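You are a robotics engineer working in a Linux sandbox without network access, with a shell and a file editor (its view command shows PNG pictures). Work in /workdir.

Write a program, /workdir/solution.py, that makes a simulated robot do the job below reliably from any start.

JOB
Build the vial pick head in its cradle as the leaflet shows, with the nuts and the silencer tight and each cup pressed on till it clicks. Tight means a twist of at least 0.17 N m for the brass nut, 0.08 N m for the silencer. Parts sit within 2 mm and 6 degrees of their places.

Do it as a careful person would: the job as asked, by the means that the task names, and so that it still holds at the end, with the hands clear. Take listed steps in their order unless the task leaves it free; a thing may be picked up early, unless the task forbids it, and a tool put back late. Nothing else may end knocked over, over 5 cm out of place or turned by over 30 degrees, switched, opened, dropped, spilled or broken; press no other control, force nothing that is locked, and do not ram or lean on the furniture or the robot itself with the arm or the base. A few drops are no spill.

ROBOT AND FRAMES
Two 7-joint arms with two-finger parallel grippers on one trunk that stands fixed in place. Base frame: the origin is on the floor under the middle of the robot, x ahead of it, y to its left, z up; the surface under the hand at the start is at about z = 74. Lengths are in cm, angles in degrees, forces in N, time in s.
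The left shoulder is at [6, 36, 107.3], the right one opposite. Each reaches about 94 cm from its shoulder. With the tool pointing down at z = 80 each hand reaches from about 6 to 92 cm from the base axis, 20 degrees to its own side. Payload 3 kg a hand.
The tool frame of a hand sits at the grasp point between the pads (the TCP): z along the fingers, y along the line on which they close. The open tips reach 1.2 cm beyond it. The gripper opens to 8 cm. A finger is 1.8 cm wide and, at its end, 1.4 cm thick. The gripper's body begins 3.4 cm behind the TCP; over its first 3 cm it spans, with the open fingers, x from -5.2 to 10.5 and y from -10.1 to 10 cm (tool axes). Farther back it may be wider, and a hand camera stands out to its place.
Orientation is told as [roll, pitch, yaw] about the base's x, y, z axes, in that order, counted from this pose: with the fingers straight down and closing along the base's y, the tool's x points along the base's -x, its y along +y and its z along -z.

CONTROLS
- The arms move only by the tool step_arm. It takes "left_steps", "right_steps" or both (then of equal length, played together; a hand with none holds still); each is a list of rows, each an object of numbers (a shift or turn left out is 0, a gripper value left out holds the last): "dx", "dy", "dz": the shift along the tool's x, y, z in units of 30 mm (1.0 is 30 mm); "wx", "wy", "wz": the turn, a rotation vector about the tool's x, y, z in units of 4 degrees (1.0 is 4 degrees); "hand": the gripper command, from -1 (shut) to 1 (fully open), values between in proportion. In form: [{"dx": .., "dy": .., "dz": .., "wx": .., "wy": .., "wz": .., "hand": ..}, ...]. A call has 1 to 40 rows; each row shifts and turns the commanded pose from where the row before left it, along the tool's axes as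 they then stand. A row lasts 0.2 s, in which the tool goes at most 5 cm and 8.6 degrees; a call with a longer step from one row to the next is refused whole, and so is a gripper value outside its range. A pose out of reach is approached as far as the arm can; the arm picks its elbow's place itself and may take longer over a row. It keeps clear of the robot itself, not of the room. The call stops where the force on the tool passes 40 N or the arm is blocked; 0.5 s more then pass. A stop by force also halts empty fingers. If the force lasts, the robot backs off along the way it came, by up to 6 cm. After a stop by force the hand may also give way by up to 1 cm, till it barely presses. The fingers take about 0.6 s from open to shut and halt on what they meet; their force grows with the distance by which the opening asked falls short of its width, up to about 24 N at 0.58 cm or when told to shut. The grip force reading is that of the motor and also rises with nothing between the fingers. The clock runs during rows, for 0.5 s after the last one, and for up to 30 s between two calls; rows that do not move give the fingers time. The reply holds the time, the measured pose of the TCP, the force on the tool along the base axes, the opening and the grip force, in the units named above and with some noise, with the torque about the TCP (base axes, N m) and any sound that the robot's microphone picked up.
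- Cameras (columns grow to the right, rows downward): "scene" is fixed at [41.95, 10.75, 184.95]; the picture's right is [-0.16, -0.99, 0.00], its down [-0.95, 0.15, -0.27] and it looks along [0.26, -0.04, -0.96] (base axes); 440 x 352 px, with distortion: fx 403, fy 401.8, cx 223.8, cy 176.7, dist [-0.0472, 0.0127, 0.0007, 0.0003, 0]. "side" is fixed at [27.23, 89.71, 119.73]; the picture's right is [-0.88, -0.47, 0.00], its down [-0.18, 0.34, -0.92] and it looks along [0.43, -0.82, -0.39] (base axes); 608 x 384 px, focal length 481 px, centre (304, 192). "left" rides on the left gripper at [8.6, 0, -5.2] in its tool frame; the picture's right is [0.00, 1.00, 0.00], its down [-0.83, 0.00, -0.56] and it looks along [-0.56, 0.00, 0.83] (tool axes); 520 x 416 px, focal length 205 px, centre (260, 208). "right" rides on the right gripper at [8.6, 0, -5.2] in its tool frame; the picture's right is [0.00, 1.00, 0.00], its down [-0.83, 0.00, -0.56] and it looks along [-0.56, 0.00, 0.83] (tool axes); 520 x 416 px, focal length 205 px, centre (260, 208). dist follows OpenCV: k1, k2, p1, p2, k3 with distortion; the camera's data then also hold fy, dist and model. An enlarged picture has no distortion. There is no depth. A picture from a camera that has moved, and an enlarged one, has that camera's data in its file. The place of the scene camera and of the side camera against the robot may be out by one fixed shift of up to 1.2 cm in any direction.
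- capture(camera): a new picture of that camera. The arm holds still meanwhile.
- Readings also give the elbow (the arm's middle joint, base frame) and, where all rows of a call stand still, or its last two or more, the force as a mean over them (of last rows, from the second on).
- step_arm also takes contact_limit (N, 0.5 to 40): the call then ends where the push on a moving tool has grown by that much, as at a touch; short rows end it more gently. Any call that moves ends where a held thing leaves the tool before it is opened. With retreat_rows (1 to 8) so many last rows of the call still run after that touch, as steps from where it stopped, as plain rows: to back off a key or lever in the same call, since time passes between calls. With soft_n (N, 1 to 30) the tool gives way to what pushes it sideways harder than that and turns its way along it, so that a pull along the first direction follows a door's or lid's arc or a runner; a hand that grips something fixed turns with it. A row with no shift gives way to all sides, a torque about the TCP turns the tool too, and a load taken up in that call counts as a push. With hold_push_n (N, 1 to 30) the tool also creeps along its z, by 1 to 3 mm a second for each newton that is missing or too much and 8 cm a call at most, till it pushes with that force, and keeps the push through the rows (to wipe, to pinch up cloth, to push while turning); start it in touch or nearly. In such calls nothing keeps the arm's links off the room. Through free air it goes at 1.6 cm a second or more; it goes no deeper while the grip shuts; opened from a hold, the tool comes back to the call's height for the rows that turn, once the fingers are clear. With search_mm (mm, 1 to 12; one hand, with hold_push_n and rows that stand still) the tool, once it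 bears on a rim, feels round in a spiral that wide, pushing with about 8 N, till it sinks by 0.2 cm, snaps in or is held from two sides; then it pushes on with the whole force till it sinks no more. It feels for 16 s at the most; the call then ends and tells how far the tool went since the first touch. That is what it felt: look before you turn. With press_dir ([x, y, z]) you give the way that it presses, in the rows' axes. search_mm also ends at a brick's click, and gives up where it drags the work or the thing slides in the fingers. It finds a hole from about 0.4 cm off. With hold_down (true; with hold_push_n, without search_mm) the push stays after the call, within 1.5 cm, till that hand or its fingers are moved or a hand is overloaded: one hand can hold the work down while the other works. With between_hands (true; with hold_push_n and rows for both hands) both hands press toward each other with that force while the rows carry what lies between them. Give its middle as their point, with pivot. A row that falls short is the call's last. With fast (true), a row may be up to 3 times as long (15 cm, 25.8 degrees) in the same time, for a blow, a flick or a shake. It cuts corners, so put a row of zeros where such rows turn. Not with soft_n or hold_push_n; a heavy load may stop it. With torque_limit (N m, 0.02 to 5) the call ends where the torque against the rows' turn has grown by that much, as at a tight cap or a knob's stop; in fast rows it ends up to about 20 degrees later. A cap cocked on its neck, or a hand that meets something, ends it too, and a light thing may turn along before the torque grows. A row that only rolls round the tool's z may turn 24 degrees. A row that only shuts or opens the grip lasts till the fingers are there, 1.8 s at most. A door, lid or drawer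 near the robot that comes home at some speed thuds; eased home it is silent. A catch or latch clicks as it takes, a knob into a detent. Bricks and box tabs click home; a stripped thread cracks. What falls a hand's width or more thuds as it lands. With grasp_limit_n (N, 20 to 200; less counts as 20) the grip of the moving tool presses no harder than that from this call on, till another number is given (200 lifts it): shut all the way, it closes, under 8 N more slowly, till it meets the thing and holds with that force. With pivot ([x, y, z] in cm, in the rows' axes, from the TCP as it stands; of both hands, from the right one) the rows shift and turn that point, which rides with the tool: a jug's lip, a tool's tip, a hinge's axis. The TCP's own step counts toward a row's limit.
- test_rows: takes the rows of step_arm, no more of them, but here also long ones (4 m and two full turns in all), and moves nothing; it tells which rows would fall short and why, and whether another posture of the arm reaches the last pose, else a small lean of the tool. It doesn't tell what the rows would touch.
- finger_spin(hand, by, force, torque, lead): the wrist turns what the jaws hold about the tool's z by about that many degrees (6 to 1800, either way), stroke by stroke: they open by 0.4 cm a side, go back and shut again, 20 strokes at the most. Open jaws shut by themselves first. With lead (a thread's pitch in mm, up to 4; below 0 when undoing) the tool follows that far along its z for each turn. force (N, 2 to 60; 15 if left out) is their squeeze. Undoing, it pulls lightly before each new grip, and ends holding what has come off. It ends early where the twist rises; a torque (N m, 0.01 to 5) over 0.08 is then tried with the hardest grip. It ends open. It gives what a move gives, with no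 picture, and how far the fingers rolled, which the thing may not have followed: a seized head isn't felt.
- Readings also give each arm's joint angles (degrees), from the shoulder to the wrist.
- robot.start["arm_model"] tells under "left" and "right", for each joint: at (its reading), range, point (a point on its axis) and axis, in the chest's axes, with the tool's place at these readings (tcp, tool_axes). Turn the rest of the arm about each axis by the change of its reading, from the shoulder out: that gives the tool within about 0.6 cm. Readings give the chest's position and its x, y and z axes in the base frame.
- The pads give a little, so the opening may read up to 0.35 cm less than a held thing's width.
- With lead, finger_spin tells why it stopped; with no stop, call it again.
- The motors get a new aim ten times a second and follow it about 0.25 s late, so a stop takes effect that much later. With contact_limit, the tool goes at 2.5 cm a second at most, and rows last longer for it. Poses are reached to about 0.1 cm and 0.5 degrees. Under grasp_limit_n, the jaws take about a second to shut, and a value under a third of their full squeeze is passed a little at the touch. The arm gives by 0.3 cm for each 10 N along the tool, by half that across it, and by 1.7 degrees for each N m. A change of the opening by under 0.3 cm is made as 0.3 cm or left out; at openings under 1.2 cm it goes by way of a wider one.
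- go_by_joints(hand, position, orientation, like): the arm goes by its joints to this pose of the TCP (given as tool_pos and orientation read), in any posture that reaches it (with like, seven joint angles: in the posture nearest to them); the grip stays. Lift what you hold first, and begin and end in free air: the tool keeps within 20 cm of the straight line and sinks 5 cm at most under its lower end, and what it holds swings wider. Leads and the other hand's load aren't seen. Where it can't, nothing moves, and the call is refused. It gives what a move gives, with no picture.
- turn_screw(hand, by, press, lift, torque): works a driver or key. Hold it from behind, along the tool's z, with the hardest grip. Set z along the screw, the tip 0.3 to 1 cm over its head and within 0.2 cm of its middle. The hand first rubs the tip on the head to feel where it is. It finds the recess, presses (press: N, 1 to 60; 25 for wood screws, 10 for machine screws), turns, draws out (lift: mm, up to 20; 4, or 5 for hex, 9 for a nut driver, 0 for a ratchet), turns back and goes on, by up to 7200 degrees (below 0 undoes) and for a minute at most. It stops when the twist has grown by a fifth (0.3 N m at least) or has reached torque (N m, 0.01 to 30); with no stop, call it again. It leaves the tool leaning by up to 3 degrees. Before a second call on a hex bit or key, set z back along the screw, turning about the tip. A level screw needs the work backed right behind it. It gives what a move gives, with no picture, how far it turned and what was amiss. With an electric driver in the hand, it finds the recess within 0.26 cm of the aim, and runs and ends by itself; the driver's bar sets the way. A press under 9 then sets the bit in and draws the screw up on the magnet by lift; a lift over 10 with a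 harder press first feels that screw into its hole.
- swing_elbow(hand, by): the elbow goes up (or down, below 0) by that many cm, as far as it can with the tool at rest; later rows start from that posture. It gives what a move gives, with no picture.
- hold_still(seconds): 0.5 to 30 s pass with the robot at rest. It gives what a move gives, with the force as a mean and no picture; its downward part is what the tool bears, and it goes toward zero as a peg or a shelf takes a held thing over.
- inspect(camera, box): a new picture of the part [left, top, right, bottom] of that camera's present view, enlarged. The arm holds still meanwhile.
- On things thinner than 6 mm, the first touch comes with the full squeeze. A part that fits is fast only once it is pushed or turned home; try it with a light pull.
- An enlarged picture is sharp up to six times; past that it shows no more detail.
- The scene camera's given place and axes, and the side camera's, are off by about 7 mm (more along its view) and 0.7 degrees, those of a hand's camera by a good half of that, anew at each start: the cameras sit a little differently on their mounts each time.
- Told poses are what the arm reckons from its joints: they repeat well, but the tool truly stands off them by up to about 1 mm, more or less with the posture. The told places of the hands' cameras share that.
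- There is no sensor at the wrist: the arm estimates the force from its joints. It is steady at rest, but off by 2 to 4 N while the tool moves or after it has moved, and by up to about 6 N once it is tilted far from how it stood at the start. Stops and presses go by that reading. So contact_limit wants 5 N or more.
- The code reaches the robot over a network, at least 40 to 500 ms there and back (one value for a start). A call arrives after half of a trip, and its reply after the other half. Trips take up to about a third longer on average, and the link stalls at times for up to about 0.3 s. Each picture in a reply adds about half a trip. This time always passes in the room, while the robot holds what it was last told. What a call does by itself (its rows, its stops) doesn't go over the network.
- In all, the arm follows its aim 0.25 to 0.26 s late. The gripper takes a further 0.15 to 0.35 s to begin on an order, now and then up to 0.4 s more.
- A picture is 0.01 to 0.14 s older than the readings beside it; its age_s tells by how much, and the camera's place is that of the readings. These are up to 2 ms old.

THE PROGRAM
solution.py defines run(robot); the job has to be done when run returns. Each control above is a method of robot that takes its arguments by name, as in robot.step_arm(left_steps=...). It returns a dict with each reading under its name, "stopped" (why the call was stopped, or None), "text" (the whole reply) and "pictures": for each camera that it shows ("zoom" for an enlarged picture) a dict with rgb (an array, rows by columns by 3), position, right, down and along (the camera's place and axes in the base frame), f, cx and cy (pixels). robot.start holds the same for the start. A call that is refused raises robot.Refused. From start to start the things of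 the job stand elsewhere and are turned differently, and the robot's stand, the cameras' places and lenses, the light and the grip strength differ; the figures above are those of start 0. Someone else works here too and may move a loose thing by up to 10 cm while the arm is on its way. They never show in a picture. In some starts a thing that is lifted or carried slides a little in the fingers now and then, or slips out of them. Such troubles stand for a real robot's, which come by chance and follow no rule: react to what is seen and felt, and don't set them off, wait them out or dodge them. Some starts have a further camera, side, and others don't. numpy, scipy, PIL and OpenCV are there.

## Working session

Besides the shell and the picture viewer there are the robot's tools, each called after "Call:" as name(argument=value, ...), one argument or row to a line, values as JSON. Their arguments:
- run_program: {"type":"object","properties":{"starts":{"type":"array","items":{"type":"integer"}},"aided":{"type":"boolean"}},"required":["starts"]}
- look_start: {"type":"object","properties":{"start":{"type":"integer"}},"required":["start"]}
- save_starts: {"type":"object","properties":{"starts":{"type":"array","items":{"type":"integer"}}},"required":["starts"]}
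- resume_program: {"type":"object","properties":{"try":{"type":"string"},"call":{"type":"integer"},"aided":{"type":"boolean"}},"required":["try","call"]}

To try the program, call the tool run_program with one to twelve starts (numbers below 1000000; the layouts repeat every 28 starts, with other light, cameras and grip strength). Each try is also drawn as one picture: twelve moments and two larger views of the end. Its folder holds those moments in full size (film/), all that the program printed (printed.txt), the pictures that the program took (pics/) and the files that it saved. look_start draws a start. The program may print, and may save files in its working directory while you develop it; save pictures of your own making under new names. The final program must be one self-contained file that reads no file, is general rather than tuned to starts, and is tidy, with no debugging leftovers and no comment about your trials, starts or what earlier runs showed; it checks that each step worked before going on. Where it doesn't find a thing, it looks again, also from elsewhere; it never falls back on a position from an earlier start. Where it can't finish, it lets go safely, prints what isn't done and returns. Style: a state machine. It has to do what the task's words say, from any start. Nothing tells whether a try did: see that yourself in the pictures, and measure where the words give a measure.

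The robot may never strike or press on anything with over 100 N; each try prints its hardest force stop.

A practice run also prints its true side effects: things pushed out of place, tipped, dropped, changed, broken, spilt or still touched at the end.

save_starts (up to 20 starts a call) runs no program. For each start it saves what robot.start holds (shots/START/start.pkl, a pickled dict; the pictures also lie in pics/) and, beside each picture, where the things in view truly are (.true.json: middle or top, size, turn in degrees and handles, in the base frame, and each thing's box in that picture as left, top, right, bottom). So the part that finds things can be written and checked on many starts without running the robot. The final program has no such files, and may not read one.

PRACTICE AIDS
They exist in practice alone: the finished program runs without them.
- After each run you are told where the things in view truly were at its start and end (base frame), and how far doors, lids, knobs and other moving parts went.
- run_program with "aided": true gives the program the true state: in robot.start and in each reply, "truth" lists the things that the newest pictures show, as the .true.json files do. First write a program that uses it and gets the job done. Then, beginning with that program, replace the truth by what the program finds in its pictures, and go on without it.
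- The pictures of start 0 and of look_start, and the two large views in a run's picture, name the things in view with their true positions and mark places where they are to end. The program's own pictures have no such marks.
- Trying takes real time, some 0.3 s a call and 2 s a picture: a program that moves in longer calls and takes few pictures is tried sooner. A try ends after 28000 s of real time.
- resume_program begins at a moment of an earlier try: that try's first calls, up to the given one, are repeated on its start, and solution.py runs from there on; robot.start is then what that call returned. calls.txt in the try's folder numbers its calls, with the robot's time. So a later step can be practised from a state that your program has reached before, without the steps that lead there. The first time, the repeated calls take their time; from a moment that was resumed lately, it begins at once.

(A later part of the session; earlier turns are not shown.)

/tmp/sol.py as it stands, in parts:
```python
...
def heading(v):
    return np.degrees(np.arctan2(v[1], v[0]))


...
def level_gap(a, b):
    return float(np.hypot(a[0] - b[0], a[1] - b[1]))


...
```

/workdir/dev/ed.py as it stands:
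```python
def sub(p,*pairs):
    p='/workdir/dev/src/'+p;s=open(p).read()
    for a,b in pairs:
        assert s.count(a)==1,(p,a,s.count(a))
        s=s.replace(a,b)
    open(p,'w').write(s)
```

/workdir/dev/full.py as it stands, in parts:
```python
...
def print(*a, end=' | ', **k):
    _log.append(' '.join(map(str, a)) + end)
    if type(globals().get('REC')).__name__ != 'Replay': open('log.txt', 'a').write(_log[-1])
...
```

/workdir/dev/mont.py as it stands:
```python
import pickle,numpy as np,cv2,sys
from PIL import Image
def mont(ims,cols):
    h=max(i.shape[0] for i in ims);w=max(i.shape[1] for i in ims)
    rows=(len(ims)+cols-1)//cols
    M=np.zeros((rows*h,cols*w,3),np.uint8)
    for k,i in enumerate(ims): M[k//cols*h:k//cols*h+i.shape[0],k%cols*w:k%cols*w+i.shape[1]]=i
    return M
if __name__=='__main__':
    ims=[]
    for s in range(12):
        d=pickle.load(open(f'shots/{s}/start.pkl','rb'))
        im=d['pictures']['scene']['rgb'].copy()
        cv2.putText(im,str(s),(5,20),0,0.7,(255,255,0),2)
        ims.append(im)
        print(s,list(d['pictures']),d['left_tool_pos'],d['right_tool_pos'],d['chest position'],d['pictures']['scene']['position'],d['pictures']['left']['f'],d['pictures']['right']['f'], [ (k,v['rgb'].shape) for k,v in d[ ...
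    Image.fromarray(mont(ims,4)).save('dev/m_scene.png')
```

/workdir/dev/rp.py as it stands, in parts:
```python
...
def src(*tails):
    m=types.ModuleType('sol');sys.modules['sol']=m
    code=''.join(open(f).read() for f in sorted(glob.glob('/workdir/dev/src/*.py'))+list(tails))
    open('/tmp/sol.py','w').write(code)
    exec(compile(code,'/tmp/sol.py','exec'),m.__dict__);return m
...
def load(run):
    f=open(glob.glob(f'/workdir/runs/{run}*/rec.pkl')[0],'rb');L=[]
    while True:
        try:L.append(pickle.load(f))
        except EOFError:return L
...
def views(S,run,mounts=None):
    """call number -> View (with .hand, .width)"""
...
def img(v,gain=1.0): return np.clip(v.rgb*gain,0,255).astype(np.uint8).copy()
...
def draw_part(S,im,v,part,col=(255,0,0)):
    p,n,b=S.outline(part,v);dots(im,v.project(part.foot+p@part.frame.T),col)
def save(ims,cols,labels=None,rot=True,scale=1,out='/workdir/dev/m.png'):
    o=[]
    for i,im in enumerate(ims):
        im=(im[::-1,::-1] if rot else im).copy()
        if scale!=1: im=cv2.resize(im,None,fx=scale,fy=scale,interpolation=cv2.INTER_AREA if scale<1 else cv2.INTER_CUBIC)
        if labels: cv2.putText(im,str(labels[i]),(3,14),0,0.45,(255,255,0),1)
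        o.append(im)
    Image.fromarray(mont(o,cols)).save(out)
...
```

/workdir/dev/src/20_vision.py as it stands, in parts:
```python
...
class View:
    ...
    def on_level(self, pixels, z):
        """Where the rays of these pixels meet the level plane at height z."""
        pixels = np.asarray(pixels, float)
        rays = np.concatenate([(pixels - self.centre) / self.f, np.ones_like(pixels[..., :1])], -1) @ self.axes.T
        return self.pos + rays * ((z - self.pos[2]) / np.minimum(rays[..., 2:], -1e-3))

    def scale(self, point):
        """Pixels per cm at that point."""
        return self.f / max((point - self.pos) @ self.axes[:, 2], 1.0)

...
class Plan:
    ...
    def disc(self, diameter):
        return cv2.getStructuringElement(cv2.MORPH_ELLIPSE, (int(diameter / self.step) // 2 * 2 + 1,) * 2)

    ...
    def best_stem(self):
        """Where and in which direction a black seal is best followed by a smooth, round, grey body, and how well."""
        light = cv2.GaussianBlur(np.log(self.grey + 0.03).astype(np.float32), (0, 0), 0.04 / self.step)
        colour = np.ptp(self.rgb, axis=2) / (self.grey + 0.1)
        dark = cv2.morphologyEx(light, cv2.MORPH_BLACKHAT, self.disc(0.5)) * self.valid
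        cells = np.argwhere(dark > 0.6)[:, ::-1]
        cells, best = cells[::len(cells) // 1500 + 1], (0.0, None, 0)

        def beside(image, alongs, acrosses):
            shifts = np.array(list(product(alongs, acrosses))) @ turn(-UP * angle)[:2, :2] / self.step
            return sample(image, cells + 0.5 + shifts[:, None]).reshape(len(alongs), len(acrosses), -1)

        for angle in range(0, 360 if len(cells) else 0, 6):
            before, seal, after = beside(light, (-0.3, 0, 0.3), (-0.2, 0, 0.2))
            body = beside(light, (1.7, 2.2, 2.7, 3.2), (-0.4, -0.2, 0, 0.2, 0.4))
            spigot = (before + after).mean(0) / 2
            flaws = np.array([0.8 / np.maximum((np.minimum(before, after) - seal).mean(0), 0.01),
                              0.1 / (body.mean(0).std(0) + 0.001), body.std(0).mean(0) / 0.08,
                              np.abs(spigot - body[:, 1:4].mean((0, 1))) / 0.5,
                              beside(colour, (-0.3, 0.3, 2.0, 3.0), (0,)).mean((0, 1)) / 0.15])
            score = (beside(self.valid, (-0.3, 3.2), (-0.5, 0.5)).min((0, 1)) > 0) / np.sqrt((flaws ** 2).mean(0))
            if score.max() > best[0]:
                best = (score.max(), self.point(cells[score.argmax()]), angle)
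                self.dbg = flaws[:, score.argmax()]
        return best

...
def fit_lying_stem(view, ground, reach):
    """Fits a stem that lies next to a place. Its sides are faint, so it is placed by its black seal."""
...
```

```bash
cd /workdir; cat dev/src/60_job.py; cat dev/full.py dev/x7.py; cat dev/t25.py
```

```text
# ---------------------------------------------------------------- the job

class State(Enum):
    CALIBRATE = auto()
    SURVEY = auto()
    GATHER = auto()
    RELAY = auto()
    FETCH = auto()
    INSERT = auto()
    FASTEN = auto()
    CONFIRM = auto()
    RECOVER = auto()
    FINISH = auto()
    DONE = auto()


# The places in the order of the leaflet.
PLACES = [*(Place(STEM, station, 0.0, -1.4) for station in STEM_HOLES),
          Place(PLATE, 0.0, STEM_TOP, PLATE_TOP - PLATE_SIZE[2]),
          *(Place(NUT, station, STUD_TOP, PLATE_TOP) for station in STUDS),
          Place(SILENCER, PORT, 0.0, -0.75),
          *(Place(SPACER, station, STEM_TOP, PLATE_TOP) for station in STEM_HOLES),
          *(Place(CUP, station, STEM_TOP, BARB_FOOT) for station in STEM_HOLES)]
THREADS = {NUT: (1.0, 0.25), SILENCER: (0.907, 0.13)}  # pitch in mm, twist to tighten to
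LOOKOUTS = ((-3, -27), (-1, 24), (-12, 0), (8, -18), (-10, -38), (8, 10), (-10, 34), (8, 30))  # from the manifold
MOST_TROUBLES, MOST_STEPS = 12, 120  # without a further part being fitted


class Job(Cell):
    """The states of the job. Each does a piece of it, checks it and returns the next state."""

    def __init__(self, robot):
        super().__init__(robot)
        self.seated = None  # the part that has been left at the present place, till it is confirmed
        self.tightened = False
        self.troubles = self.steps = 0
        self.remarks = []

    @property
    def open_places(self):
        return [place for place in PLACES if place not in self.filled]

    @property
    def place(self):
        return self.open_places[0]

    @property
    def fitter(self):
        return self.fitter_of(self.place.shape)

    @property
    def holder(self):
        return next((hand for hand in (self.left, self.right) if hand.held), None)

    def missing(self):
        """The shapes of which fewer are known than are still to be fitted."""
        return set(Counter(place.shape for place in self.open_places) - Counter(part.shape for part in self.loose))

    def step(self, state):
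        """Runs a state and returns the next one."""
        self.steps += 1
        if self.troubles > MOST_TROUBLES or self.steps > MOST_STEPS:
            state = State.FINISH
        try:
            return getattr(self, state.name.lower())()
        except Trouble as trouble:
            print(f'{state.name.lower()}: {trouble}')
            self.troubles += 1
            self.failed_aims.append(self.aim)
            return State.RECOVER

    # ---- getting ready

    def calibrate(self):
        left, right = self.left, self.right
        if left.manifold is None:
            for x, y in ((66, 12), (70, 25), (66, -2), (58, 12), (66, 40), (60, -15)):
                self.travel(left, np.array([x, y, BENCH_GUESS + 23]), tool_axes(0))
                rough = spot_manifold(left)
                if rough:
                    break
            else:
                raise Trouble('the manifold was not found')
            calibrate_camera(left, rough)
            self.bench = left.manifold.top[2] - MANIFOLD_HEIGHT
            self.survey_from(left.manifold.point(-24))
        self.travel(right, right.within_reach(left.manifold.point(PORT, up=20)), tool_axes(25))
        calibrate_camera(right, left.manifold)
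        return State.SURVEY

    def survey_from(self, place):
        hand = self.right if place[1] < 0 else self.left
        view = self.overlook(hand, place)
        if not len(self.leaflet):
            self.leaflet = spot_leaflet(view, self.bench, self.left.manifold.top)
        if PLATE in self.missing() and (plate := spot_plate(view, self.bench + PLATE_SIZE[2])):
            self.loose.append(plate)
        if self.missing() & {STEM, SILENCER} and (rack := spot_rack(view, self.bench)):
            self.read_rack(hand, rack)
        self.take_stock(hand, view, place, 35)
        if self.rack and (shapes := self.missing() & {STEM, SILENCER}):
            self.seek(hand, view, shapes, place)

    def search(self):
        """Looks where something has changed, and then from more and more places till every part is found."""
        while self.doubtful:
            self.survey_from(self.doubtful.pop())
        for x, y in LOOKOUTS:
            if self.missing():
                self.survey_from(self.left.manifold.top + (x, y, 0))

    def survey(self):
        self.search()
        if all(part.shape is not self.place.shape for part in self.loose):
            raise Trouble(f'no {self.place.shape.name} was found')
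        return State.GATHER

    def gather(self):
        """Takes with the right hand a part that the left one does not reach, the nearest first."""
        far = [part for part in self.loose if part.shape.tint and self.left.spare_reach(part.middle) < 1.0]
        for part in sorted(far, key=lambda part: level_gap(part.foot, self.right.shoulder)):
            if grasp := self.plan_grasp(self.right, part):
                self.pick(grasp)
                return State.RELAY
        return State.FETCH

    def relay(self):
        self.put_down(self.holder)
        return State.SURVEY

    # ---- the leaflet's steps

    def fetch(self):
        """Takes the next part with the hand that is to fit it, or else so that it can be put where that hand can."""
        shape = self.place.shape
        parts = sorted((part for part in self.loose if part.shape is shape),
                       key=lambda part: level_gap(part.foot, self.left.manifold.top))
        if not parts:
            return State.SURVEY
        if shape is PLATE:
            return self.fetch_plate(parts[0])
        for part in parts:
            if grasp := self.plan_grasp(self.fitter, part, may_lean=False):
                self.pick(grasp)
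                return State.INSERT
        grasps = [grasp for hand in (self.left, self.right) for part in parts if (grasp := self.plan_grasp(hand, part))]
        if grasps:
            self.pick(min(grasps, key=lambda grasp: grasp.cost))
            return State.RELAY
        shift = self.plan_nudge(parts[0])
        self.drag(parts[0], [at_height(parts[0].middle, parts[0].skin()[:, 2].max()) - 0.15 * shift], shift)
        return State.SURVEY

    def fetch_plate(self, plate):
        if grasp := self.plan_plate_grasp(plate):
            self.pick_plate(grasp)
            return State.INSERT
        self.drag(plate, [plate.point(station) for station in (0, -2.5, 2.5, -5, 5, -7, 7)], self.plan_plate_shift(plate))
        return State.SURVEY

    def work_axes(self, hand):
        """The tool's axes at the manifold: the fingers close across it."""
        return tool_axes(heading(hand.manifold.along * hand.side))

    def upright_pose(self, hand, foot, axes):
        """The pose of the tool, next to these axes, in which the held part stands upright on that point."""
        lean = swing(axes @ hand.held.axis, UP)
        if np.linalg.norm(lean) > 1.0:
            axes = turn(lean) @ axes
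        return foot - axes @ hand.held.foot, axes

    def offer(self, hand, place):
        """Brings the held part right over its place."""
        mouth = hand.manifold.point(place.station, up=place.mouth)
        self.travel(hand, *self.upright_pose(hand, mouth + 1.5 * UP, self.work_axes(hand)))
        hand.settle()
        view = hand.look(around(np.vstack([hand.carried.skin(), mouth - UP * (place.shape is NUT)]), 0.9))
        if not self.check_hold(hand, view):
            raise Trouble(f'the {place.shape.name} is not seen in the {hand.name} hand')
        if place.shape is NUT:
            stud, share = fit_part(Part(STUD, mouth - STUD.height * UP, UP), [view], (0.2, 0.2, 0.02), reach=0.25)
            seen = stud.point(STUD.height) if share > GOOD_FIT else None
        else:
            seen = fit_hole(view, mouth, STEM.bore[0] if place.mouth else 0.49)
        print('mouth', None if seen is None else seen - mouth)
        mouth = mouth if seen is None else seen
        hand.align(*self.upright_pose(hand, mouth + 0.3 * UP, hand.axes), hand.held.foot)

    def offer_plate(self, hand, place):
        manifold, axes = hand.manifold, self.work_axes(hand)
        top = manifold.point(0, up=place.mouth + PLATE_SIZE[2])
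        self.travel(hand, top + UP - axes @ hand.held.top, axes)
        hand.settle()
        view = hand.look(hand.carried.skin(PLATE_SIZE * (0.7, 1.2, 1)))
        seen, share = fit_plate(hand.carried, view, (0.3, 0.3, 0.25), (1.0, 3.0))
        print('plate', hand.axes.T @ (seen.top - hand.carried.top), seen.along, round(share, 2))
        if share < 0.5:
            raise Trouble('the keeper plate is not seen in the left hand')
        hand.held = seen.seen_from(hand.axes, hand.pos)
        axes = turn(swing(seen.along, manifold.along)) @ hand.axes
        hand.align(top + 0.2 * UP - axes @ hand.held.top, axes, hand.held.top)

    def short_of_home(self, hand, place):
        return hand.carried.foot[2] - hand.manifold.top[2] - place.home

    def lower(self, hand, place, force):
        """Lowers the held part toward its home till it meets that force; returns by how much it is short."""
        hand.feel(hand.pos - (self.short_of_home(hand, place) + 0.1 + 0.03 * force) * UP, force=force, pace=0.3)
        print('short', round(self.short_of_home(hand, place), 2))
        return self.short_of_home(hand, place)

    def insert(self):
        """Sets the held part into its hole or over its pin, as far as it goes without force."""
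        hand, place = self.fitter, self.place
        (self.offer_plate if place.shape is PLATE else self.offer)(hand, place)
        loose_fit = place.shape in (STEM, PLATE, SPACER)
        allowed = 0.3 if loose_fit else place.mouth - place.home - 0.15
        hand.sounds = ''
        if self.lower(hand, place, 8 if loose_fit else 6) > allowed:
            hand.feel_for_hole()
            if self.lower(hand, place, 6) > allowed:
                raise Trouble(f'the {place.shape.name} does not go in')
        self.seated = replace(hand.carried, pinch=np.zeros(3)) if place.shape.soft else hand.carried
        if place.shape not in THREADS:
            hand.let_go()
        return State.CONFIRM if loose_fit else State.FASTEN

    def fasten(self):
        """Screws the part that sits at the place tight, or presses it home."""
        hand, place = self.fitter, self.place
        if place.shape in THREADS:
            self.screw(hand, place)
            return State.CONFIRM
        for _ in range(3):
            self.press_top(hand, place)
            if place.shape is not CUP or 'snap' in hand.sounds or 'click' in hand.sounds:
                return State.CONFIRM
        self.remarks.append(f'the cup at {place.station:+} cm was not heard to click')
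        return State.CONFIRM

    def screw(self, hand, place):
        shape, (lead, twist) = place.shape, THREADS[place.shape]
        height = place.part(hand.manifold).point(shape.grip_height)[2] + 0.1
        if not hand.held:
            pos = self.seated.point(shape.grip_height)
            self.travel(hand, pos + 3 * UP, self.work_axes(hand), shape.grip_width + LEEWAY)
            if hand.feel(pos):
                raise Trouble(f'the {hand.name} hand met something on its way down to the {shape.name}')
        hand.held, hand.span = None, shape.grip_width
        for _ in range(5):
            reply = hand.call('finger_spin', hand=hand.name, by=1800, force=15, torque=twist, lead=lead)
            print('spin', reply['fingers rolled'], reply['stopped'], hand.pos, hand.sounds)
            if reply['stopped']:
                break
            hand.align(at_height(self.seated.foot, height), tool_axes(yaw_and_lean(hand.axes)[0]), slack=0.15)
        self.tightened = 'twist' in (reply['stopped'] or '')
        if self.tightened:
            hand.wring(20)
        hand.let_go()
        if not self.tightened:
            raise Trouble(f'the {shape.name} did not come tight')

    def press_top(self, hand, place):
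        """Presses on the part's top with the shut fingers."""
        home = place.part(hand.manifold)
        top = home.top if place.shape is PLATE else at_height(self.seated.foot, home.point(place.shape.height)[2])
        if level_gap(hand.pos, top) > 0.5:
            self.travel(hand, top + 4 * UP, self.work_axes(hand))
        hand.grip(0.0)
        hand.go((at_height(top, max(top[2], self.seated.skin()[:, 2].max()) + 1.6), self.work_axes(hand)))
        hand.feel(top, force=32, pace=0.3)
        print('pressed', hand.pos - top, hand.readings[hand.name + '_force'], hand.sounds)
        hand.go((hand.pos + 2.5 * UP, hand.axes), width=4.0)

    def measure(self, hand, place):
        """The part at a place as a picture shows it, and how well it fits."""
        home = place.part(hand.manifold)
        if place.shape is PLATE:
            view = hand.look(home.skin(PLATE_SIZE * (0.7, 1.2, 1)))
            seen, share = fit_plate(home, view, (0.1, 0.1, 0.3), (0.5, 1.0), 0.0)
            share += 0.15  # the stems hide some of its edges
        else:
            view = hand.look_at(home, 0.8)
            seen, share = fit_part(home, [view], (0.04, 0.04, 0.15))
            if share < 0.85:
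                high = fit_part(home, [view], (0.04, 0.04, 0.6), 2.0, 0.9, hand.axes[:, 0])
                seen, share = high if high[1] > share + 0.1 else (seen, share)
        print('confirm', place.shape.name, place.station, seen.foot - home.foot, round(share, 2))
        return seen, share

    def confirm(self):
        """Checks in a picture that the part is home. A poor picture counts only if the part is nowhere else."""
        hand, place = self.fitter, self.place
        home, (seen, share) = place.part(hand.manifold), self.measure(hand, place)
        for twist in (0, 60):
            if share < GOOD_FIT:
                axes = turn(UP * twist * hand.side) @ self.work_axes(hand)
                above = at_height(home.foot, hand.manifold.top[2] + 8)
                self.travel(hand, hand.within_reach(above, axes, 0.5), axes, 5.0)
                hand.settle()
                seen, share = max((seen, share), self.measure(hand, place), key=lambda fit: fit[1])
        if share < GOOD_FIT:
            self.doubtful.append(home.foot)
            self.search()
            if share < WEAK_FIT or place.shape not in self.missing():
                self.seated, self.tightened = None, False
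                raise Trouble(f'the {place.shape.name} is not at its place')
        self.seated = seen
        if seen.foot[2] - home.foot[2] > 0.2 or (place.shape in THREADS and not self.tightened):
            self.troubles += 2
            return State.FASTEN
        self.filled.append(place)
        self.seated, self.tightened, self.troubles, self.steps, self.failed_aims = None, False, 0, 0, []
        return State.FETCH if self.open_places else State.FINISH

    # ---- when something has gone wrong, and at the end

    def back_off(self, hand):
        """Leaves a part that sits at its place, notes whether the hand has lost its part, and lifts the hand clear."""
        if hand.held and self.seated:
            hand.let_go()
        if hand.held:
            hand.settle()
        if hand.held and not hand.holds(hand.held.shape):
            hand.held = None
            self.doubtful.append(hand.pos)
        if hand.pos[2] < self.bench + 12:
            if not hand.held:
                hand.grip(min(hand.width + LEEWAY, 8.0))
            hand.go((hand.within_reach(hand.pos + 3 * UP, hand.axes, 0.0), hand.axes), pace=1.0)

    def recover(self):
        """Gets the hands clear and goes on from what they hold; a hold that fails twice is taken anew."""
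        for hand in (self.left, self.right):
            self.back_off(hand)
        if self.right.manifold is None:
            return State.CALIBRATE
        if self.seated:
            return State.CONFIRM
        hand = self.holder
        if hand is None:
            return State.SURVEY
        fits = hand is self.fitter and hand.held.shape is self.place.shape
        upright = hand.held.shape is PLATE or hand.held.axis[2] < -0.95
        return State.INSERT if fits and upright and self.troubles % 2 else State.RELAY

    def finish(self):
        """Sets down what is still held, takes the hands clear and tells what is not done."""
        for hand in sorted((self.left, self.right), key=lambda hand: hand.pos[2]):
            for action in (self.back_off, self.put_down, self.put_back, self.park):
                try:
                    if hand.held or action in (self.back_off, self.park):
                        action(hand)
                except Trouble as trouble:
                    self.remarks.append(str(trouble))
        for name, count in Counter(place.shape.name for place in self.open_places).items():
            print(f'not done: {count} x {name}')
        for remark in self.remarks:
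            print(f'note: {remark}')
        print(f'{len(self.filled)} of {len(PLACES)} parts are fitted.')
        return State.DONE


def run(robot):
    job, state = Job(robot), State.CALIBRATE
    while state is not State.DONE:
        state = job.step(state)
_run = run
def _wrap(name):
    f = getattr(Job, name)
    def g(self):
        if type(REC).__name__ != 'Replay': _pickle.dump(snap(self), open(f'snap_{REC.n + OFFSET}_{name}.pkl', 'wb'))
        globals()['JOB'] = self
        if name in STOP_AT or len(self.filled) >= STOP_FILLED: raise SystemError('stop')
        print(('\n' if name in ('fetch', 'gather') else '') + f'[{REC.n} {self.left.readings["time_s"]:.0f}s {name}]', end=' '); return f(self)
    setattr(Job, name, g)
OFFSET = globals().get('OFFSET', 0); STOP_AT = globals().get('STOP_AT', ()); STOP_FILLED = globals().get('STOP_FILLED', 99)
if 'SNAP' in globals():
    def _first(self):
        unsnap(self, SNAP); return State[FIRST]
    Job.calibrate = _first
for _s in State:
    _n = _s.name.lower()
    if _n != 'done' and not (_n == 'calibrate' and 'SNAP' in globals()): _wrap(_n)
import builtins as _bi
_log = []
def print(*a, end=' | ', **k):
    _log.append(' '.join(map(str, a)) + end)
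    if type(globals().get('REC')).__name__ != 'Replay': open('log.txt', 'a').write(_log[-1])
def run(robot):
    dev_main(robot, _run)
    j = globals().get('JOB'); _bi.print('filled', len(j.filled), ''.join(_log)[-300:])

SNAP['left']['held'] = None; SNAP['troubles'] = 0; FIRST = 'SURVEY'; OFFSET = 403; STOP_FILLED = 5
from rp import *
import pickle,time
S=src()
d=pickle.load(open('/workdir/runs/022_start7/snap_357_fetch.pkl','rb'))
M={h:np.array(d[h]['mount'][1]) for h in('left','right')}
ims=[];lab=[];up=[];out=[]
S.print=lambda *a: out.append(a)
for run in ('026_start7','021_start7','020_start7'):
  V=views(S,run,M)
  for n,v in V.items():
    if v.f<300 or (run=='026_start7' and (n<64 or n>200)): continue
    g=v.on_level(v.size/2,75.07)-S.UP
    if v.scale(g)<20: continue
    p,sh=S.fit_lying_stem(v,g,2.2); like=out[-1][1]
    t=[t for t in v.truth if t['name']=='cup stem' and t['tilt']>50]
    near=t and S.level_gap(t[0]['centre'],g)<4.5
    print(run[:3],n,'NEAR' if near else '',t and t[0]['centre'],p.middle,round(S.heading(p.axis)),round(sh,2),out[-1][2:],like)
    if sh>0 or near: im=img(v);draw_part(S,im,v,p);ims.append(im);lab.append(f'{n} {sh:.2f}')
save(ims[:24],6,lab,scale=0.5)
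```

```bash
cd /workdir/dev; python3 - <<'E'
from ed import sub
sub('20_vision.py',
("""        dark = cv2.morphologyEx(light, cv2.MORPH_BLACKHAT, self.disc(0.5)) * self.valid
""","""        inside = ndimage.binary_erosion(self.valid, iterations=3).astype(np.float32)
        dark = cv2.morphologyEx(light, cv2.MORPH_BLACKHAT, self.disc(0.5)) * inside
"""),
("""            score = (beside(self.valid, (-0.3, 3.2), (-0.5, 0.5)).min((0, 1)) > 0) / np.sqrt((flaws ** 2).mean(0))
""","""            score = beside(inside, (-0.3, 1.7, 3.2), (-0.5, 0.5)).min((0, 1)) / np.sqrt((flaws ** 2).mean(0))
"""))
E
cat > t25.py <<'E'
from rp import *
import pickle,time,sys
S=src()
d=pickle.load(open('/workdir/runs/022_start7/snap_357_fetch.pkl','rb'))
M={h:np.array(d[h]['mount'][1]) for h in('left','right')}
ims=[];lab=[];up=[];out=[]
S.print=lambda *a: out.append(a)
for run in ('026_start7','021_start7','020_start7'):
  V=views(S,run,M)
  for n,v in V.items():
    if v.f<300 or (run=='026_start7' and (n<64 or n>200)): continue
    g=v.on_level(v.size/2,75.07)-S.UP
    if v.scale(g)<20: continue
    p,sh=S.fit_lying_stem(v,g,2.2); like=out[-1][1]
    t=[t for t in v.truth if t['name']=='cup stem' and t['tilt']>50]
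    near=t and S.level_gap(t[0]['centre'],g)<4.5
    if near or like>1.6:
      print(run[:3],n,'NEAR' if near else '',t and t[0]['centre'],np.round(p.middle,1),round(S.heading(p.axis)),out[-1][3],round(sh,2),like,np.round(out[-1][4],2))
      im=img(v);draw_part(S,im,v,p);ims.append(im);lab.append(f'{run[:3]} {n} {like:.2f}')
save(ims[:24],6,lab,scale=0.5)
E
timeout 550 python3 t25.py
```

```text
026 71 NEAR [66.2, 26.8, 74.8] [66.6 26.8 74.9] 57 66 0.57 2.92 [0.6  0.33 0.18 0.25 0.13]
026 73 NEAR [66.2, 26.8, 74.8] [66.6 26.8 74.9] 56 66 0.54 2.94 [0.64 0.3  0.15 0.19 0.13]
026 75  [66.2, 26.8, 74.8] [51.5 38.7 74.9] 70 78 0.54 1.62 [0.86 0.59 0.36 0.03 0.83]
026 76  [66.2, 26.8, 74.8] [51.6 38.7 74.9] 65 78 0.52 1.61 [0.87 0.59 0.38 0.01 0.82]
026 77  [66.2, 26.8, 74.8] [66.7 26.7 74.9] 61 66 0.79 2.88 [0.6  0.34 0.18 0.26 0.18]
026 127  [66.2, 26.8, 74.8] [81.2  2.5 74.9] -84 270 0.7 1.75 [1.13 0.4  0.21 0.38 0.06]
026 148 NEAR [66.2, 26.8, 74.8] [66.2 26.8 74.9] 61 66 0.97 2.86 [0.65 0.3  0.24 0.14 0.14]
026 151 NEAR [66.2, 26.8, 74.8] [66.2 26.8 74.9] 61 66 0.92 2.9 [0.67 0.3  0.15 0.04 0.17]
026 158 NEAR [66.3, 27.3, 74.8] [66.7 27.3 74.9] 59 60 0.71 2.72 [0.62 0.33 0.38 0.17 0.1 ]
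026 160 NEAR [66.3, 27.3, 74.8] [66.6 27.3 74.9] 54 60 0.51 2.68 [0.62 0.36 0.39 0.12 0.1 ]
026 162  [66.3, 27.3, 74.8] [51.2 39.4 74.9] 67 78 0.5 1.68 [0.88 0.42 0.39 0.12 0.81]
026 163  [66.3, 27.3, 74.8] [51.2 39.4 74.9] 70 78 0.57 1.63 [0.79 0.64 0.37 0.01 0.85]
026 165  [66.3, 27.3, 74.8] [66.7 27.4 74.9] 59 60 0.79 2.73 [0.6  0.32 0.39 0.2  0.13]
026 182 NEAR [66.3, 27.3, 74.8] [66.3 27.3 74.9] 60 66 0.95 2.71 [0.64 0.27 0.4  0.04 0.17]
026 185 NEAR [66.3, 27.3, 74.8] [66.3 27.3 74.9] 59 66 0.93 2.72 [0.64 0.26 0.4  0.09 0.16]
026 192 NEAR [66.3, 27.9, 74.8] [66.8 28.  74.9] 55 60 0.71 3.0 [0.61 0.38 0.12 0.1  0.12]
026 194 NEAR [66.3, 27.9, 74.8] [66.8 28.  74.9] 55 60 0.68 3.04 [0.62 0.36 0.09 0.1  0.1 ]
026 196  [66.3, 27.9, 74.8] [51.3 39.9 74.9] 67 78 0.5 1.64 [0.85 0.42 0.47 0.13 0.85]
026 197  [66.3, 27.9, 74.8] [51.3 39.8 74.9] 67 78 0.45 1.62 [0.89 0.44 0.46 0.2  0.82]
026 198  [66.3, 27.9, 74.8] [66.8 28.  74.9] 56 60 0.8 3.03 [0.62 0.34 0.09 0.11 0.15]
021 3  [66.6, 26.0, 74.8] [66.2 26.3 74.9] 69 72 0.71 2.84 [0.64 0.21 0.37 0.07 0.16]
021 13  [66.6, 26.0, 74.8] [66.5 26.3 74.9] 79 66 0.66 2.86 [0.6  0.33 0.33 0.13 0.11]
021 19 NEAR [66.6, 26.0, 74.8] [66.6 26.  74.8] 65 72 0.95 2.68 [0.64 0.32 0.38 0.   0.2 ]
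021 21 NEAR [66.6, 26.0, 74.8] [66.6 26.  74.9] 66 72 0.95 2.75 [0.63 0.36 0.32 0.01 0.19]
021 22  [66.6, 26.0, 74.8] [53.4 47.  74.9] -92 270 0.5 1.68 [0.82 0.47 0.24 0.75 0.52]
021 25  [66.6, 26.0, 74.8] [64.4 32.7 74.9] 90 84 0.57 2.06 [0.7  0.43 0.66 0.22 0.15]
021 27  [66.6, 26.0, 74.8] [64.4 32.7 74.9] 90 84 0.52 2.03 [0.72 0.42 0.68 0.22 0.09]
021 28  [66.6, 26.0, 74.8] [64.4 32.7 74.9] 90 84 0.51 1.95 [0.77 0.41 0.73 0.14 0.08]
021 31  [66.6, 26.0, 74.8] [67.2 26.4 74.9] 65 66 0.78 2.11 [0.84 0.42 0.43 0.02 0.24]
021 32  [66.6, 26.0, 74.8] [65.5 40.  74.9] 86 96 0.43 1.72 [1.08 0.56 0.41 0.16 0.17]
021 33 NEAR [66.6, 26.0, 74.8] [67.2 26.4 74.9] 64 66 0.72 2.21 [0.8  0.43 0.42 0.01 0.13]
021 36  [66.6, 26.0, 74.8] [67.2 26.3 74.9] 64 66 0.7 2.24 [0.8  0.42 0.37 0.01 0.18]
021 37  [66.6, 26.0, 74.8] [61.2 22.9 74.9] 1 0 0.7 2.88 [0.73 0.18 0.09 0.16 0.07]
021 46  [66.6, 26.0, 74.8] [63.  -0.2 74.9] -121 252 0.72 1.77 [0.7  0.84 0.55 0.3  0.13]
021 50 NEAR [66.6, 26.0, 74.8] [66.6 26.  74.9] 65 72 1.0 2.66 [0.66 0.28 0.4  0.16 0.12]
021 53 NEAR [66.6, 26.0, 74.8] [66.6 26.1 74.9] 65 72 1.02 2.79 [0.64 0.27 0.34 0.15 0.12]
021 83  [66.6, 26.0, 74.8] [66.7 26.4 74.9] 76 66 0.75 2.11 [0.78 0.47 0.51 0.09 0.16]
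020 4  [] [64.4 33.8 74.9] -93 276 0.47 2.17 [0.83 0.41 0.42 0.16 0.08]
020 19  [] [65.4 34.7 74.9] 88 90 0.42 2.03 [0.84 0.56 0.35 0.24 0.12]
```

View /workdir/dev/m.png

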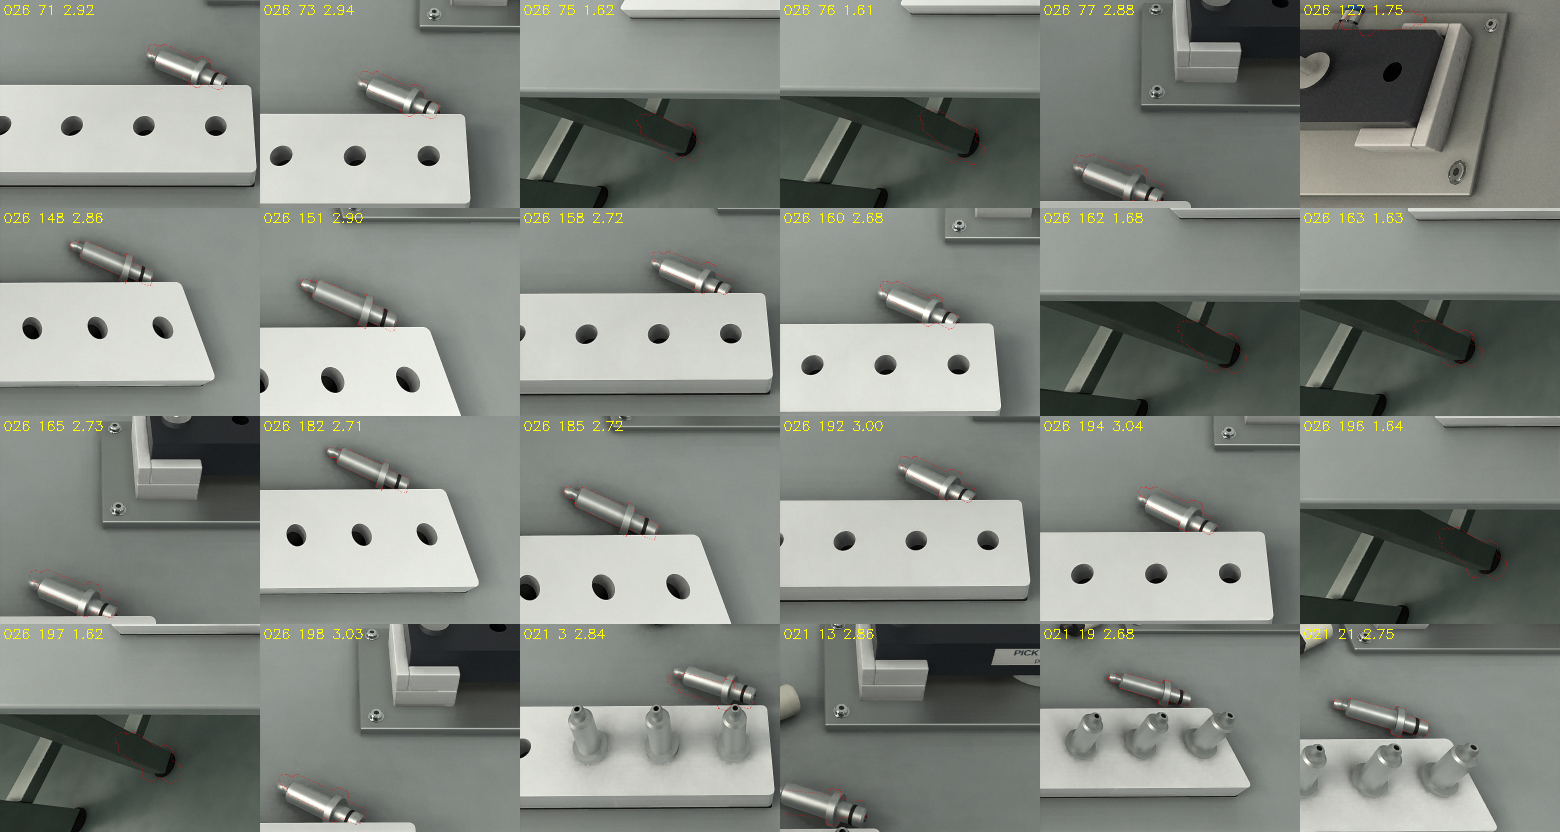

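```bash
cd /workdir/dev; cat rp.py | head -80; cat ed.py
```

```text
"""offline helpers: load a recorded run; replay the current source on it"""
import pickle,glob,sys,types,numpy as np,cv2
from PIL import Image
sys.path.insert(0,'/workdir/dev')
from mont import mont
np.set_printoptions(precision=2,suppress=True,linewidth=200)
def src(*tails):
    m=types.ModuleType('sol');sys.modules['sol']=m
    code=''.join(open(f).read() for f in sorted(glob.glob('/workdir/dev/src/*.py'))+list(tails))
    open('/tmp/sol.py','w').write(code)
    exec(compile(code,'/tmp/sol.py','exec'),m.__dict__);return m
def dec(r):
    if not isinstance(r,dict): return r
    r=dict(r);r['pictures']={k:dict(v,rgb=cv2.imdecode(v['rgb'],1)) for k,v in r['pictures'].items()};return r
def load(run):
    f=open(glob.glob(f'/workdir/runs/{run}*/rec.pkl')[0],'rb');L=[]
    while True:
        try:L.append(pickle.load(f))
        except EOFError:return L
class End(BaseException):pass
class Replay:
    replay=True
    class Refused(Exception):pass
    def __init__(s,run,stop=None): s.L=load(run);s.start=dec(s.L[0][2]);s.n=0;s.stop=stop;s.truth=s.start.get('truth')
    def __getattr__(s,name):
        def f(**kw):
            s.n+=1
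            if s.n>=len(s.L) or (s.stop and s.n>s.stop): raise End('end')
            n,k,r=s.L[s.n]
            if n!=name: raise End(f'diverged at {s.n}: {name} vs {n}')
            if isinstance(r,str): raise s.Refused(r)
            if r.get('truth'): s.truth=r['truth']
            return dec(r)
        return f
def views(S,run,mounts=None):
    """call number -> View (with .hand, .width)"""
    L=load(run);out={};last=dict(L[0][2])
    for i,(n,k,r) in enumerate(L):
        if not isinstance(r,dict):continue
        last.update(r)
        if n in('capture','inspect') and k['camera'] in('left','right'):
            h=k['camera'];p=list(dec(r)['pictures'].values())[0]
            v=S.View(p,last[h+'_tool_pos'],(mounts or {}).get(h,np.zeros(6)),last[h+'_gripper_width']);v.hand=h;v.truth=last.get('truth');out[i]=v
    return out
def img(v,gain=1.0): return np.clip(v.rgb*gain,0,255).astype(np.uint8).copy()
def dots(im,px,col=(255,0,0),r=0):
    for u in np.atleast_2d(px):
        if np.isfinite(u).all() and abs(u).max()<5000:
            if r: cv2.circle(im,(int(u[0]),int(u[1])),r,col,1)
            elif 0<=u[0]<im.shape[1] and 0<=u[1]<im.shape[0]: im[int(u[1]),int(u[0])]=col
def draw_part(S,im,v,part,col=(255,0,0)):
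    p,n,b=S.outline(part,v);dots(im,v.project(part.foot+p@part.frame.T),col)
def save(ims,cols,labels=None,rot=True,scale=1,out='/workdir/dev/m.png'):
    o=[]
    for i,im in enumerate(ims):
        im=(im[::-1,::-1] if rot else im).copy()
        if scale!=1: im=cv2.resize(im,None,fx=scale,fy=scale,interpolation=cv2.INTER_AREA if scale<1 else cv2.INTER_CUBIC)
        if labels: cv2.putText(im,str(labels[i]),(3,14),0,0.45,(255,255,0),1)
        o.append(im)
    Image.fromarray(mont(o,cols)).save(out)
if __name__=='__main__':
    import argparse
    a=argparse.ArgumentParser();a.add_argument('run');a.add_argument('-c',type=int,default=3);a.add_argument('-n',default='0-9999');a.add_argument('-s',type=float,default=.8);a.add_argument('-t',action='store_true');a=a.parse_args()
    want=[]
    for t in a.n.split(','):
        x,_,y=t.partition('-');want+=range(int(x),int(y or x)+1)
    L=load(a.run)
    if a.t:
        for i in want:
            if i>=len(L):break
            n,k,r=L[i]
            if isinstance(r,str): print(i,n,'REFUSED',r[:150]);continue
            h='left' if 'left_steps' in k or k.get('hand')=='left' or k.get('camera')=='left' else 'right' if 'right_steps' in k or 'hand' in k or 'camera' in k else h if i and 'h' in dir() else 'left'
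            kk={x:(len(y) if x.endswith('steps') else y) for x,y in k.items() if x not in('box','camera','seconds')}
            if 'time_s' in r and h+'_tool_pos' in r: print(i,'%.0fs'%r['time_s'],n[:6],kk,r[h+'_tool_pos'],r[h+'_orientation'],'F',r[h+'_force'],'w',r[h+'_gripper_width'],r[h+'_grip_force'],(r['stopped'] or '')[:60],*[f'{x}={y}' for x,y in r.items() if not x.startswith(('left','right','chest')) and x not in('stopped','text','time_s','pictures','truth','arm_model')])
            else: print(i,n,kk)
    else:
        ims=[(i,list(dec(L[i][2])['pictures'].values())[0]['rgb']) for i in want if 0<i<len(L) and L[i][0] in('capture','inspect') and isinstance(L[i][2],dict)]
        print([i for i,_ in ims]);save([m for _,m in ims],a.c,[i for i,_ in ims],scale=a.s)
def sub(p,*pairs):
    p='/workdir/dev/src/'+p;s=open(p).read()
    for a,b in pairs:
        assert s.count(a)==1,(p,a,s.count(a))
        s=s.replace(a,b)
    open(p,'w').write(s)
```

```bash
cd /workdir/dev; sed -i 's/if near or like>1.6:/if like>1.7 and not (t and S.level_gap(t[0]["centre"],p.middle)<1):/; s/save(ims\[:24\],6,lab,scale=0.5)/save(ims[:24],4,lab,scale=0.7)/' t25.py; timeout 550 python3 t25.py
```

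```text
026 127  [66.2, 26.8, 74.8] [81.2  2.5 74.9] -84 270 0.7 1.75 [1.13 0.4  0.21 0.38 0.06]
021 25  [66.6, 26.0, 74.8] [64.4 32.7 74.9] 90 84 0.57 2.06 [0.7  0.43 0.66 0.22 0.15]
021 27  [66.6, 26.0, 74.8] [64.4 32.7 74.9] 90 84 0.52 2.03 [0.72 0.42 0.68 0.22 0.09]
021 28  [66.6, 26.0, 74.8] [64.4 32.7 74.9] 90 84 0.51 1.95 [0.77 0.41 0.73 0.14 0.08]
021 32  [66.6, 26.0, 74.8] [65.5 40.  74.9] 86 96 0.43 1.72 [1.08 0.56 0.41 0.16 0.17]
021 37  [66.6, 26.0, 74.8] [61.2 22.9 74.9] 1 0 0.7 2.88 [0.73 0.18 0.09 0.16 0.07]
021 46  [66.6, 26.0, 74.8] [63.  -0.2 74.9] -121 252 0.72 1.77 [0.7  0.84 0.55 0.3  0.13]
020 4  [] [64.4 33.8 74.9] -93 276 0.47 2.17 [0.83 0.41 0.42 0.16 0.08]
020 19  [] [65.4 34.7 74.9] 88 90 0.42 2.03 [0.84 0.56 0.35 0.24 0.12]
```

View /workdir/dev/m.png

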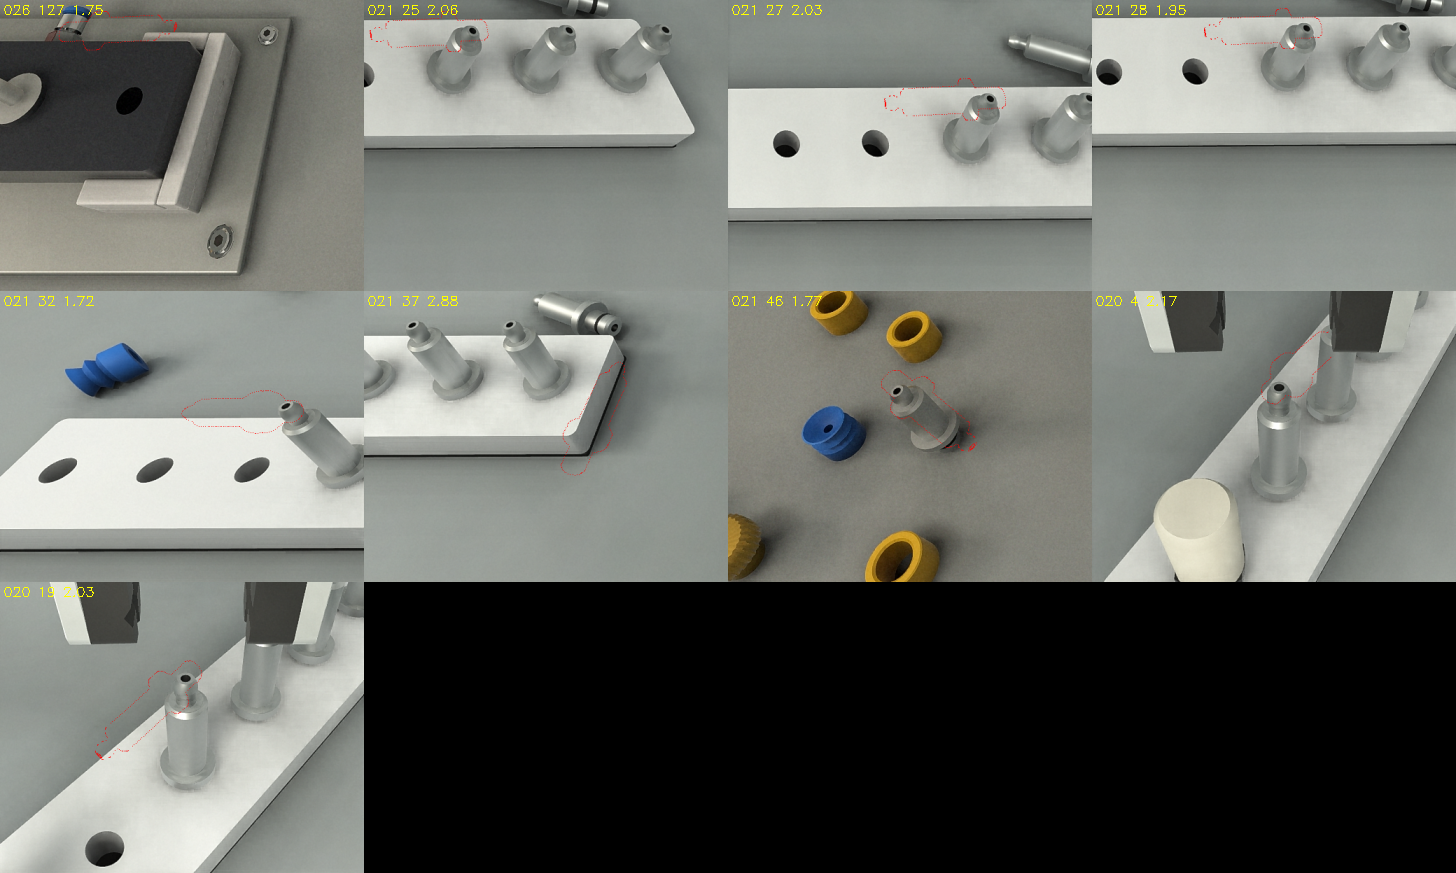

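```bash
cd /workdir/dev; head -c 1500 ../runs/026_start7/log.txt; echo; ./cl 026_start7 55-70 230; ./cl 026_start7 148-157 230; ./cl 026_start7 185-191 230
```

```text
[0 1126s survey] note nut [61.98 13.92 75.11] 0 -95 0.98 | 
[4 1134s gather] 
[4 1134s fetch] pick stem 0 0.87 | [11 1150s insert] hold [-0.01 -0.01  0.04] 0.3 0.89 | mouth [-0.03 -0.02  0.  ] | short 0.01 | [18 1165s confirm] confirm stem 5.0 [-0.   -0.02 -0.01] 0.91 | 
[19 1165s fetch] pick stem 0 0.73 | [25 1176s insert] hold [-0.01 -0.01  0.02] 0.2 0.9 | mouth [-0.03 -0.01  0.  ] | short 0.0 | [32 1192s confirm] confirm stem 2.5 [-0.03 -0.02  0.02] 0.88 | 
[33 1192s fetch] pick stem 0 0.88 | [39 1204s insert] hold [-0.01 -0.01  0.01] 0.4 0.9 | mouth [-0.03  0.03  0.  ] | short 0.02 | [47 1220s confirm] confirm stem 0.0 [ 0.   -0.02 -0.01] 0.89 | 
[48 1220s fetch] pick stem 0 0.84 | [54 1233s insert] hold [-0.01 -0.01  0.02] 0.1 0.85 | mouth [-0.03  0.01  0.  ] | short 1.21 | short 0.03 | [63 1252s confirm] confirm stem -2.5 [-0.03 -0.   -0.04] 0.89 | 
[64 1252s fetch] [68 1266s survey] note stem [66.62 26.4  74.86] 96 63 0.44 | note stem [50.01 45.53 74.86] 96 6 0.36 | note stem [51.51 38.6  74.86] 96 65 0.33 | note stem [52.38 37.31 76.77] 0 -153 0.3 | note stem [75.01 24.84 76.77] 0 79 0.39 | note stem [51.77  4.16 74.87] 97 -39 0.31 | note stem [74.64 20.12 74.85] 95 176 0.35 | note stem [60.7  28.14 74.87] 97 20 0.27 | note stem [72.72 -3.56 74.87] 96 92 0.51 | note stem [69.91  5.66 74.87] 97 -40 0.55 | note stem [81.65 -3.7  75.24] 96 -102 0.49 | note stem [70.03  5.35 74.86] 96 -43 0.52 | note stem [74.19 -0.68 74.87] 97 -161 0.42 | note stem [72.78 -4.27 76.77] 0 
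55 1238s {L: 24} [77.05, 14.44, 83.84] [0.1, 0.1, -90.0] F [0.4, -0.3, 0.2] w 1.09 40.9 
57 inspect {}
58 1242s {L: 4} [77.03, 14.42, 82.64] [0.0, 0.1, -90.0] F [0.3, -0.1, 0.4] w 1.09 40.7 
59 1244s {L: 9, cl: 8} [77.07, 14.44, 82.15] [0.0, 0.1, -90.0] F [-0.2, 0.4, -0.2] w 1.09 40.5 stopped in row 5 (left hand): the force on the tool changed  
60 1247s {L: 2, 'hold_push_n': 10, 'search_mm': 4, 'press_dir': [-0.0017453283658983088, -0.0, 0.9999984769132877]} [76.99, 14.51, 80.97] [0.3, 0.0, -90.0] F [-0.5, -0.4, 0.9] w 1.09 41.4 stopped in row 2 (left hand): it sank and 
61 1248s {L: 4, cl: 6} [77.0, 14.5, 80.97] [0.3, 0.0, -90.0] F [-0.4, -0.3, 0.0] w 1.09 40.8 stopped in row 4 (left hand): the force on the tool changed  
62 1250s {L: 1, 'grasp_limit_n': 200} [77.0, 14.51, 80.97] [0.3, 0.0, -90.0] F [-0.2, -0.4, -0.1] w 2.39 0.1 
63 1252s {L: 5} [76.98, 14.47, 84.44] [0.3, 0.0, -90.0] F [0.0, -1.1, -0.8] w 2.39 0.1 
64 inspect {}
65 1260s {L: 24} [66.73, 25.75, 79.06] [0.1, -10.0, -0.1] F [0.8, -0.6, -1.0] w 0.0 31.4 
66 1263s {L: 12, cl: 7} [66.82, 25.71, 77.16] [0.1, -10.0, -0.1] F [0.2, -0.9, -1.0] w 0.0 31.4 stopped in row 11 (left hand): the force on the tool changed 
67 1265s {L: 9} [69.86, 27.6, 76.94] [0.1, -10.0, -0.1] F [0.8, -0.9, -0.6] w 0.0 31.5 
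68 1266s {L: 1} [69.88, 27.66, 79.97] [0.1, -10.0, 0.0] F [0.4, 0.2, -1.3] w 0.0 31.2 
69 1269s {L: 10} [57.36, 25.32, 98.07] [0.1, -12.0, 0.3] F [0.3, -1.2, 0.0] w 7.98 0.1 
70 capture {}
148 inspect {}
149 inspect {}
150 inspect {}
151 inspect {}
152 1741s {L: 9} [66.54, 26.56, 79.09] [0.0, -10.3, 0.0] F [-0.9, -0.7, -0.1] w 0.0 31.7 
153 1744s {L: 12, cl: 7} [66.42, 26.57, 77.16] [0.0, -10.2, 0.0] F [0.5, -1.3, 0.6] w 0.0 31.9 stopped in row 11 (left hand): the force on the tool changed 
154 1746s {L: 9} [69.53, 28.38, 76.97] [0.0, -10.2, 0.0] F [0.1, -1.1, -1.0] w 0.0 31.7 
155 1747s {L: 1} [69.52, 28.38, 79.99] [0.0, -10.3, 0.0] F [0.2, 0.3, -0.4] w 0.0 31.8 
156 1750s {L: 10} [56.87, 26.3, 98.04] [0.2, -12.2, 0.1] F [0.2, -0.4, -0.7] w 7.98 0.0 
157 capture {}
185 inspect {}
186 1909s {L: 9} [66.52, 26.93, 79.2] [0.2, -10.1, -0.3] F [-2.0, -0.6, 1.0] w 0.0 31.5 
187 1912s {L: 12, cl: 7} [66.52, 27.07, 77.12] [0.2, -10.1, -0.2] F [-0.4, -1.1, 0.9] w 0.0 32.0 stopped in row 10 (left hand): the force on the tool changed 
188 1914s {L: 9} [69.55, 28.86, 76.95] [0.2, -10.1, -0.2] F [-0.4, -1.0, 0.6] w 0.0 31.0 
189 1915s {L: 1} [69.52, 28.93, 79.91] [0.2, -10.2, -0.3] F [-0.7, -1.1, -0.3] w 0.0 31.5 
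190 1918s {L: 10} [56.97, 26.77, 98.06] [-0.1, -11.8, 0.0] F [0.1, -1.0, 0.8] w 7.98 0.1 
191 capture {}
```

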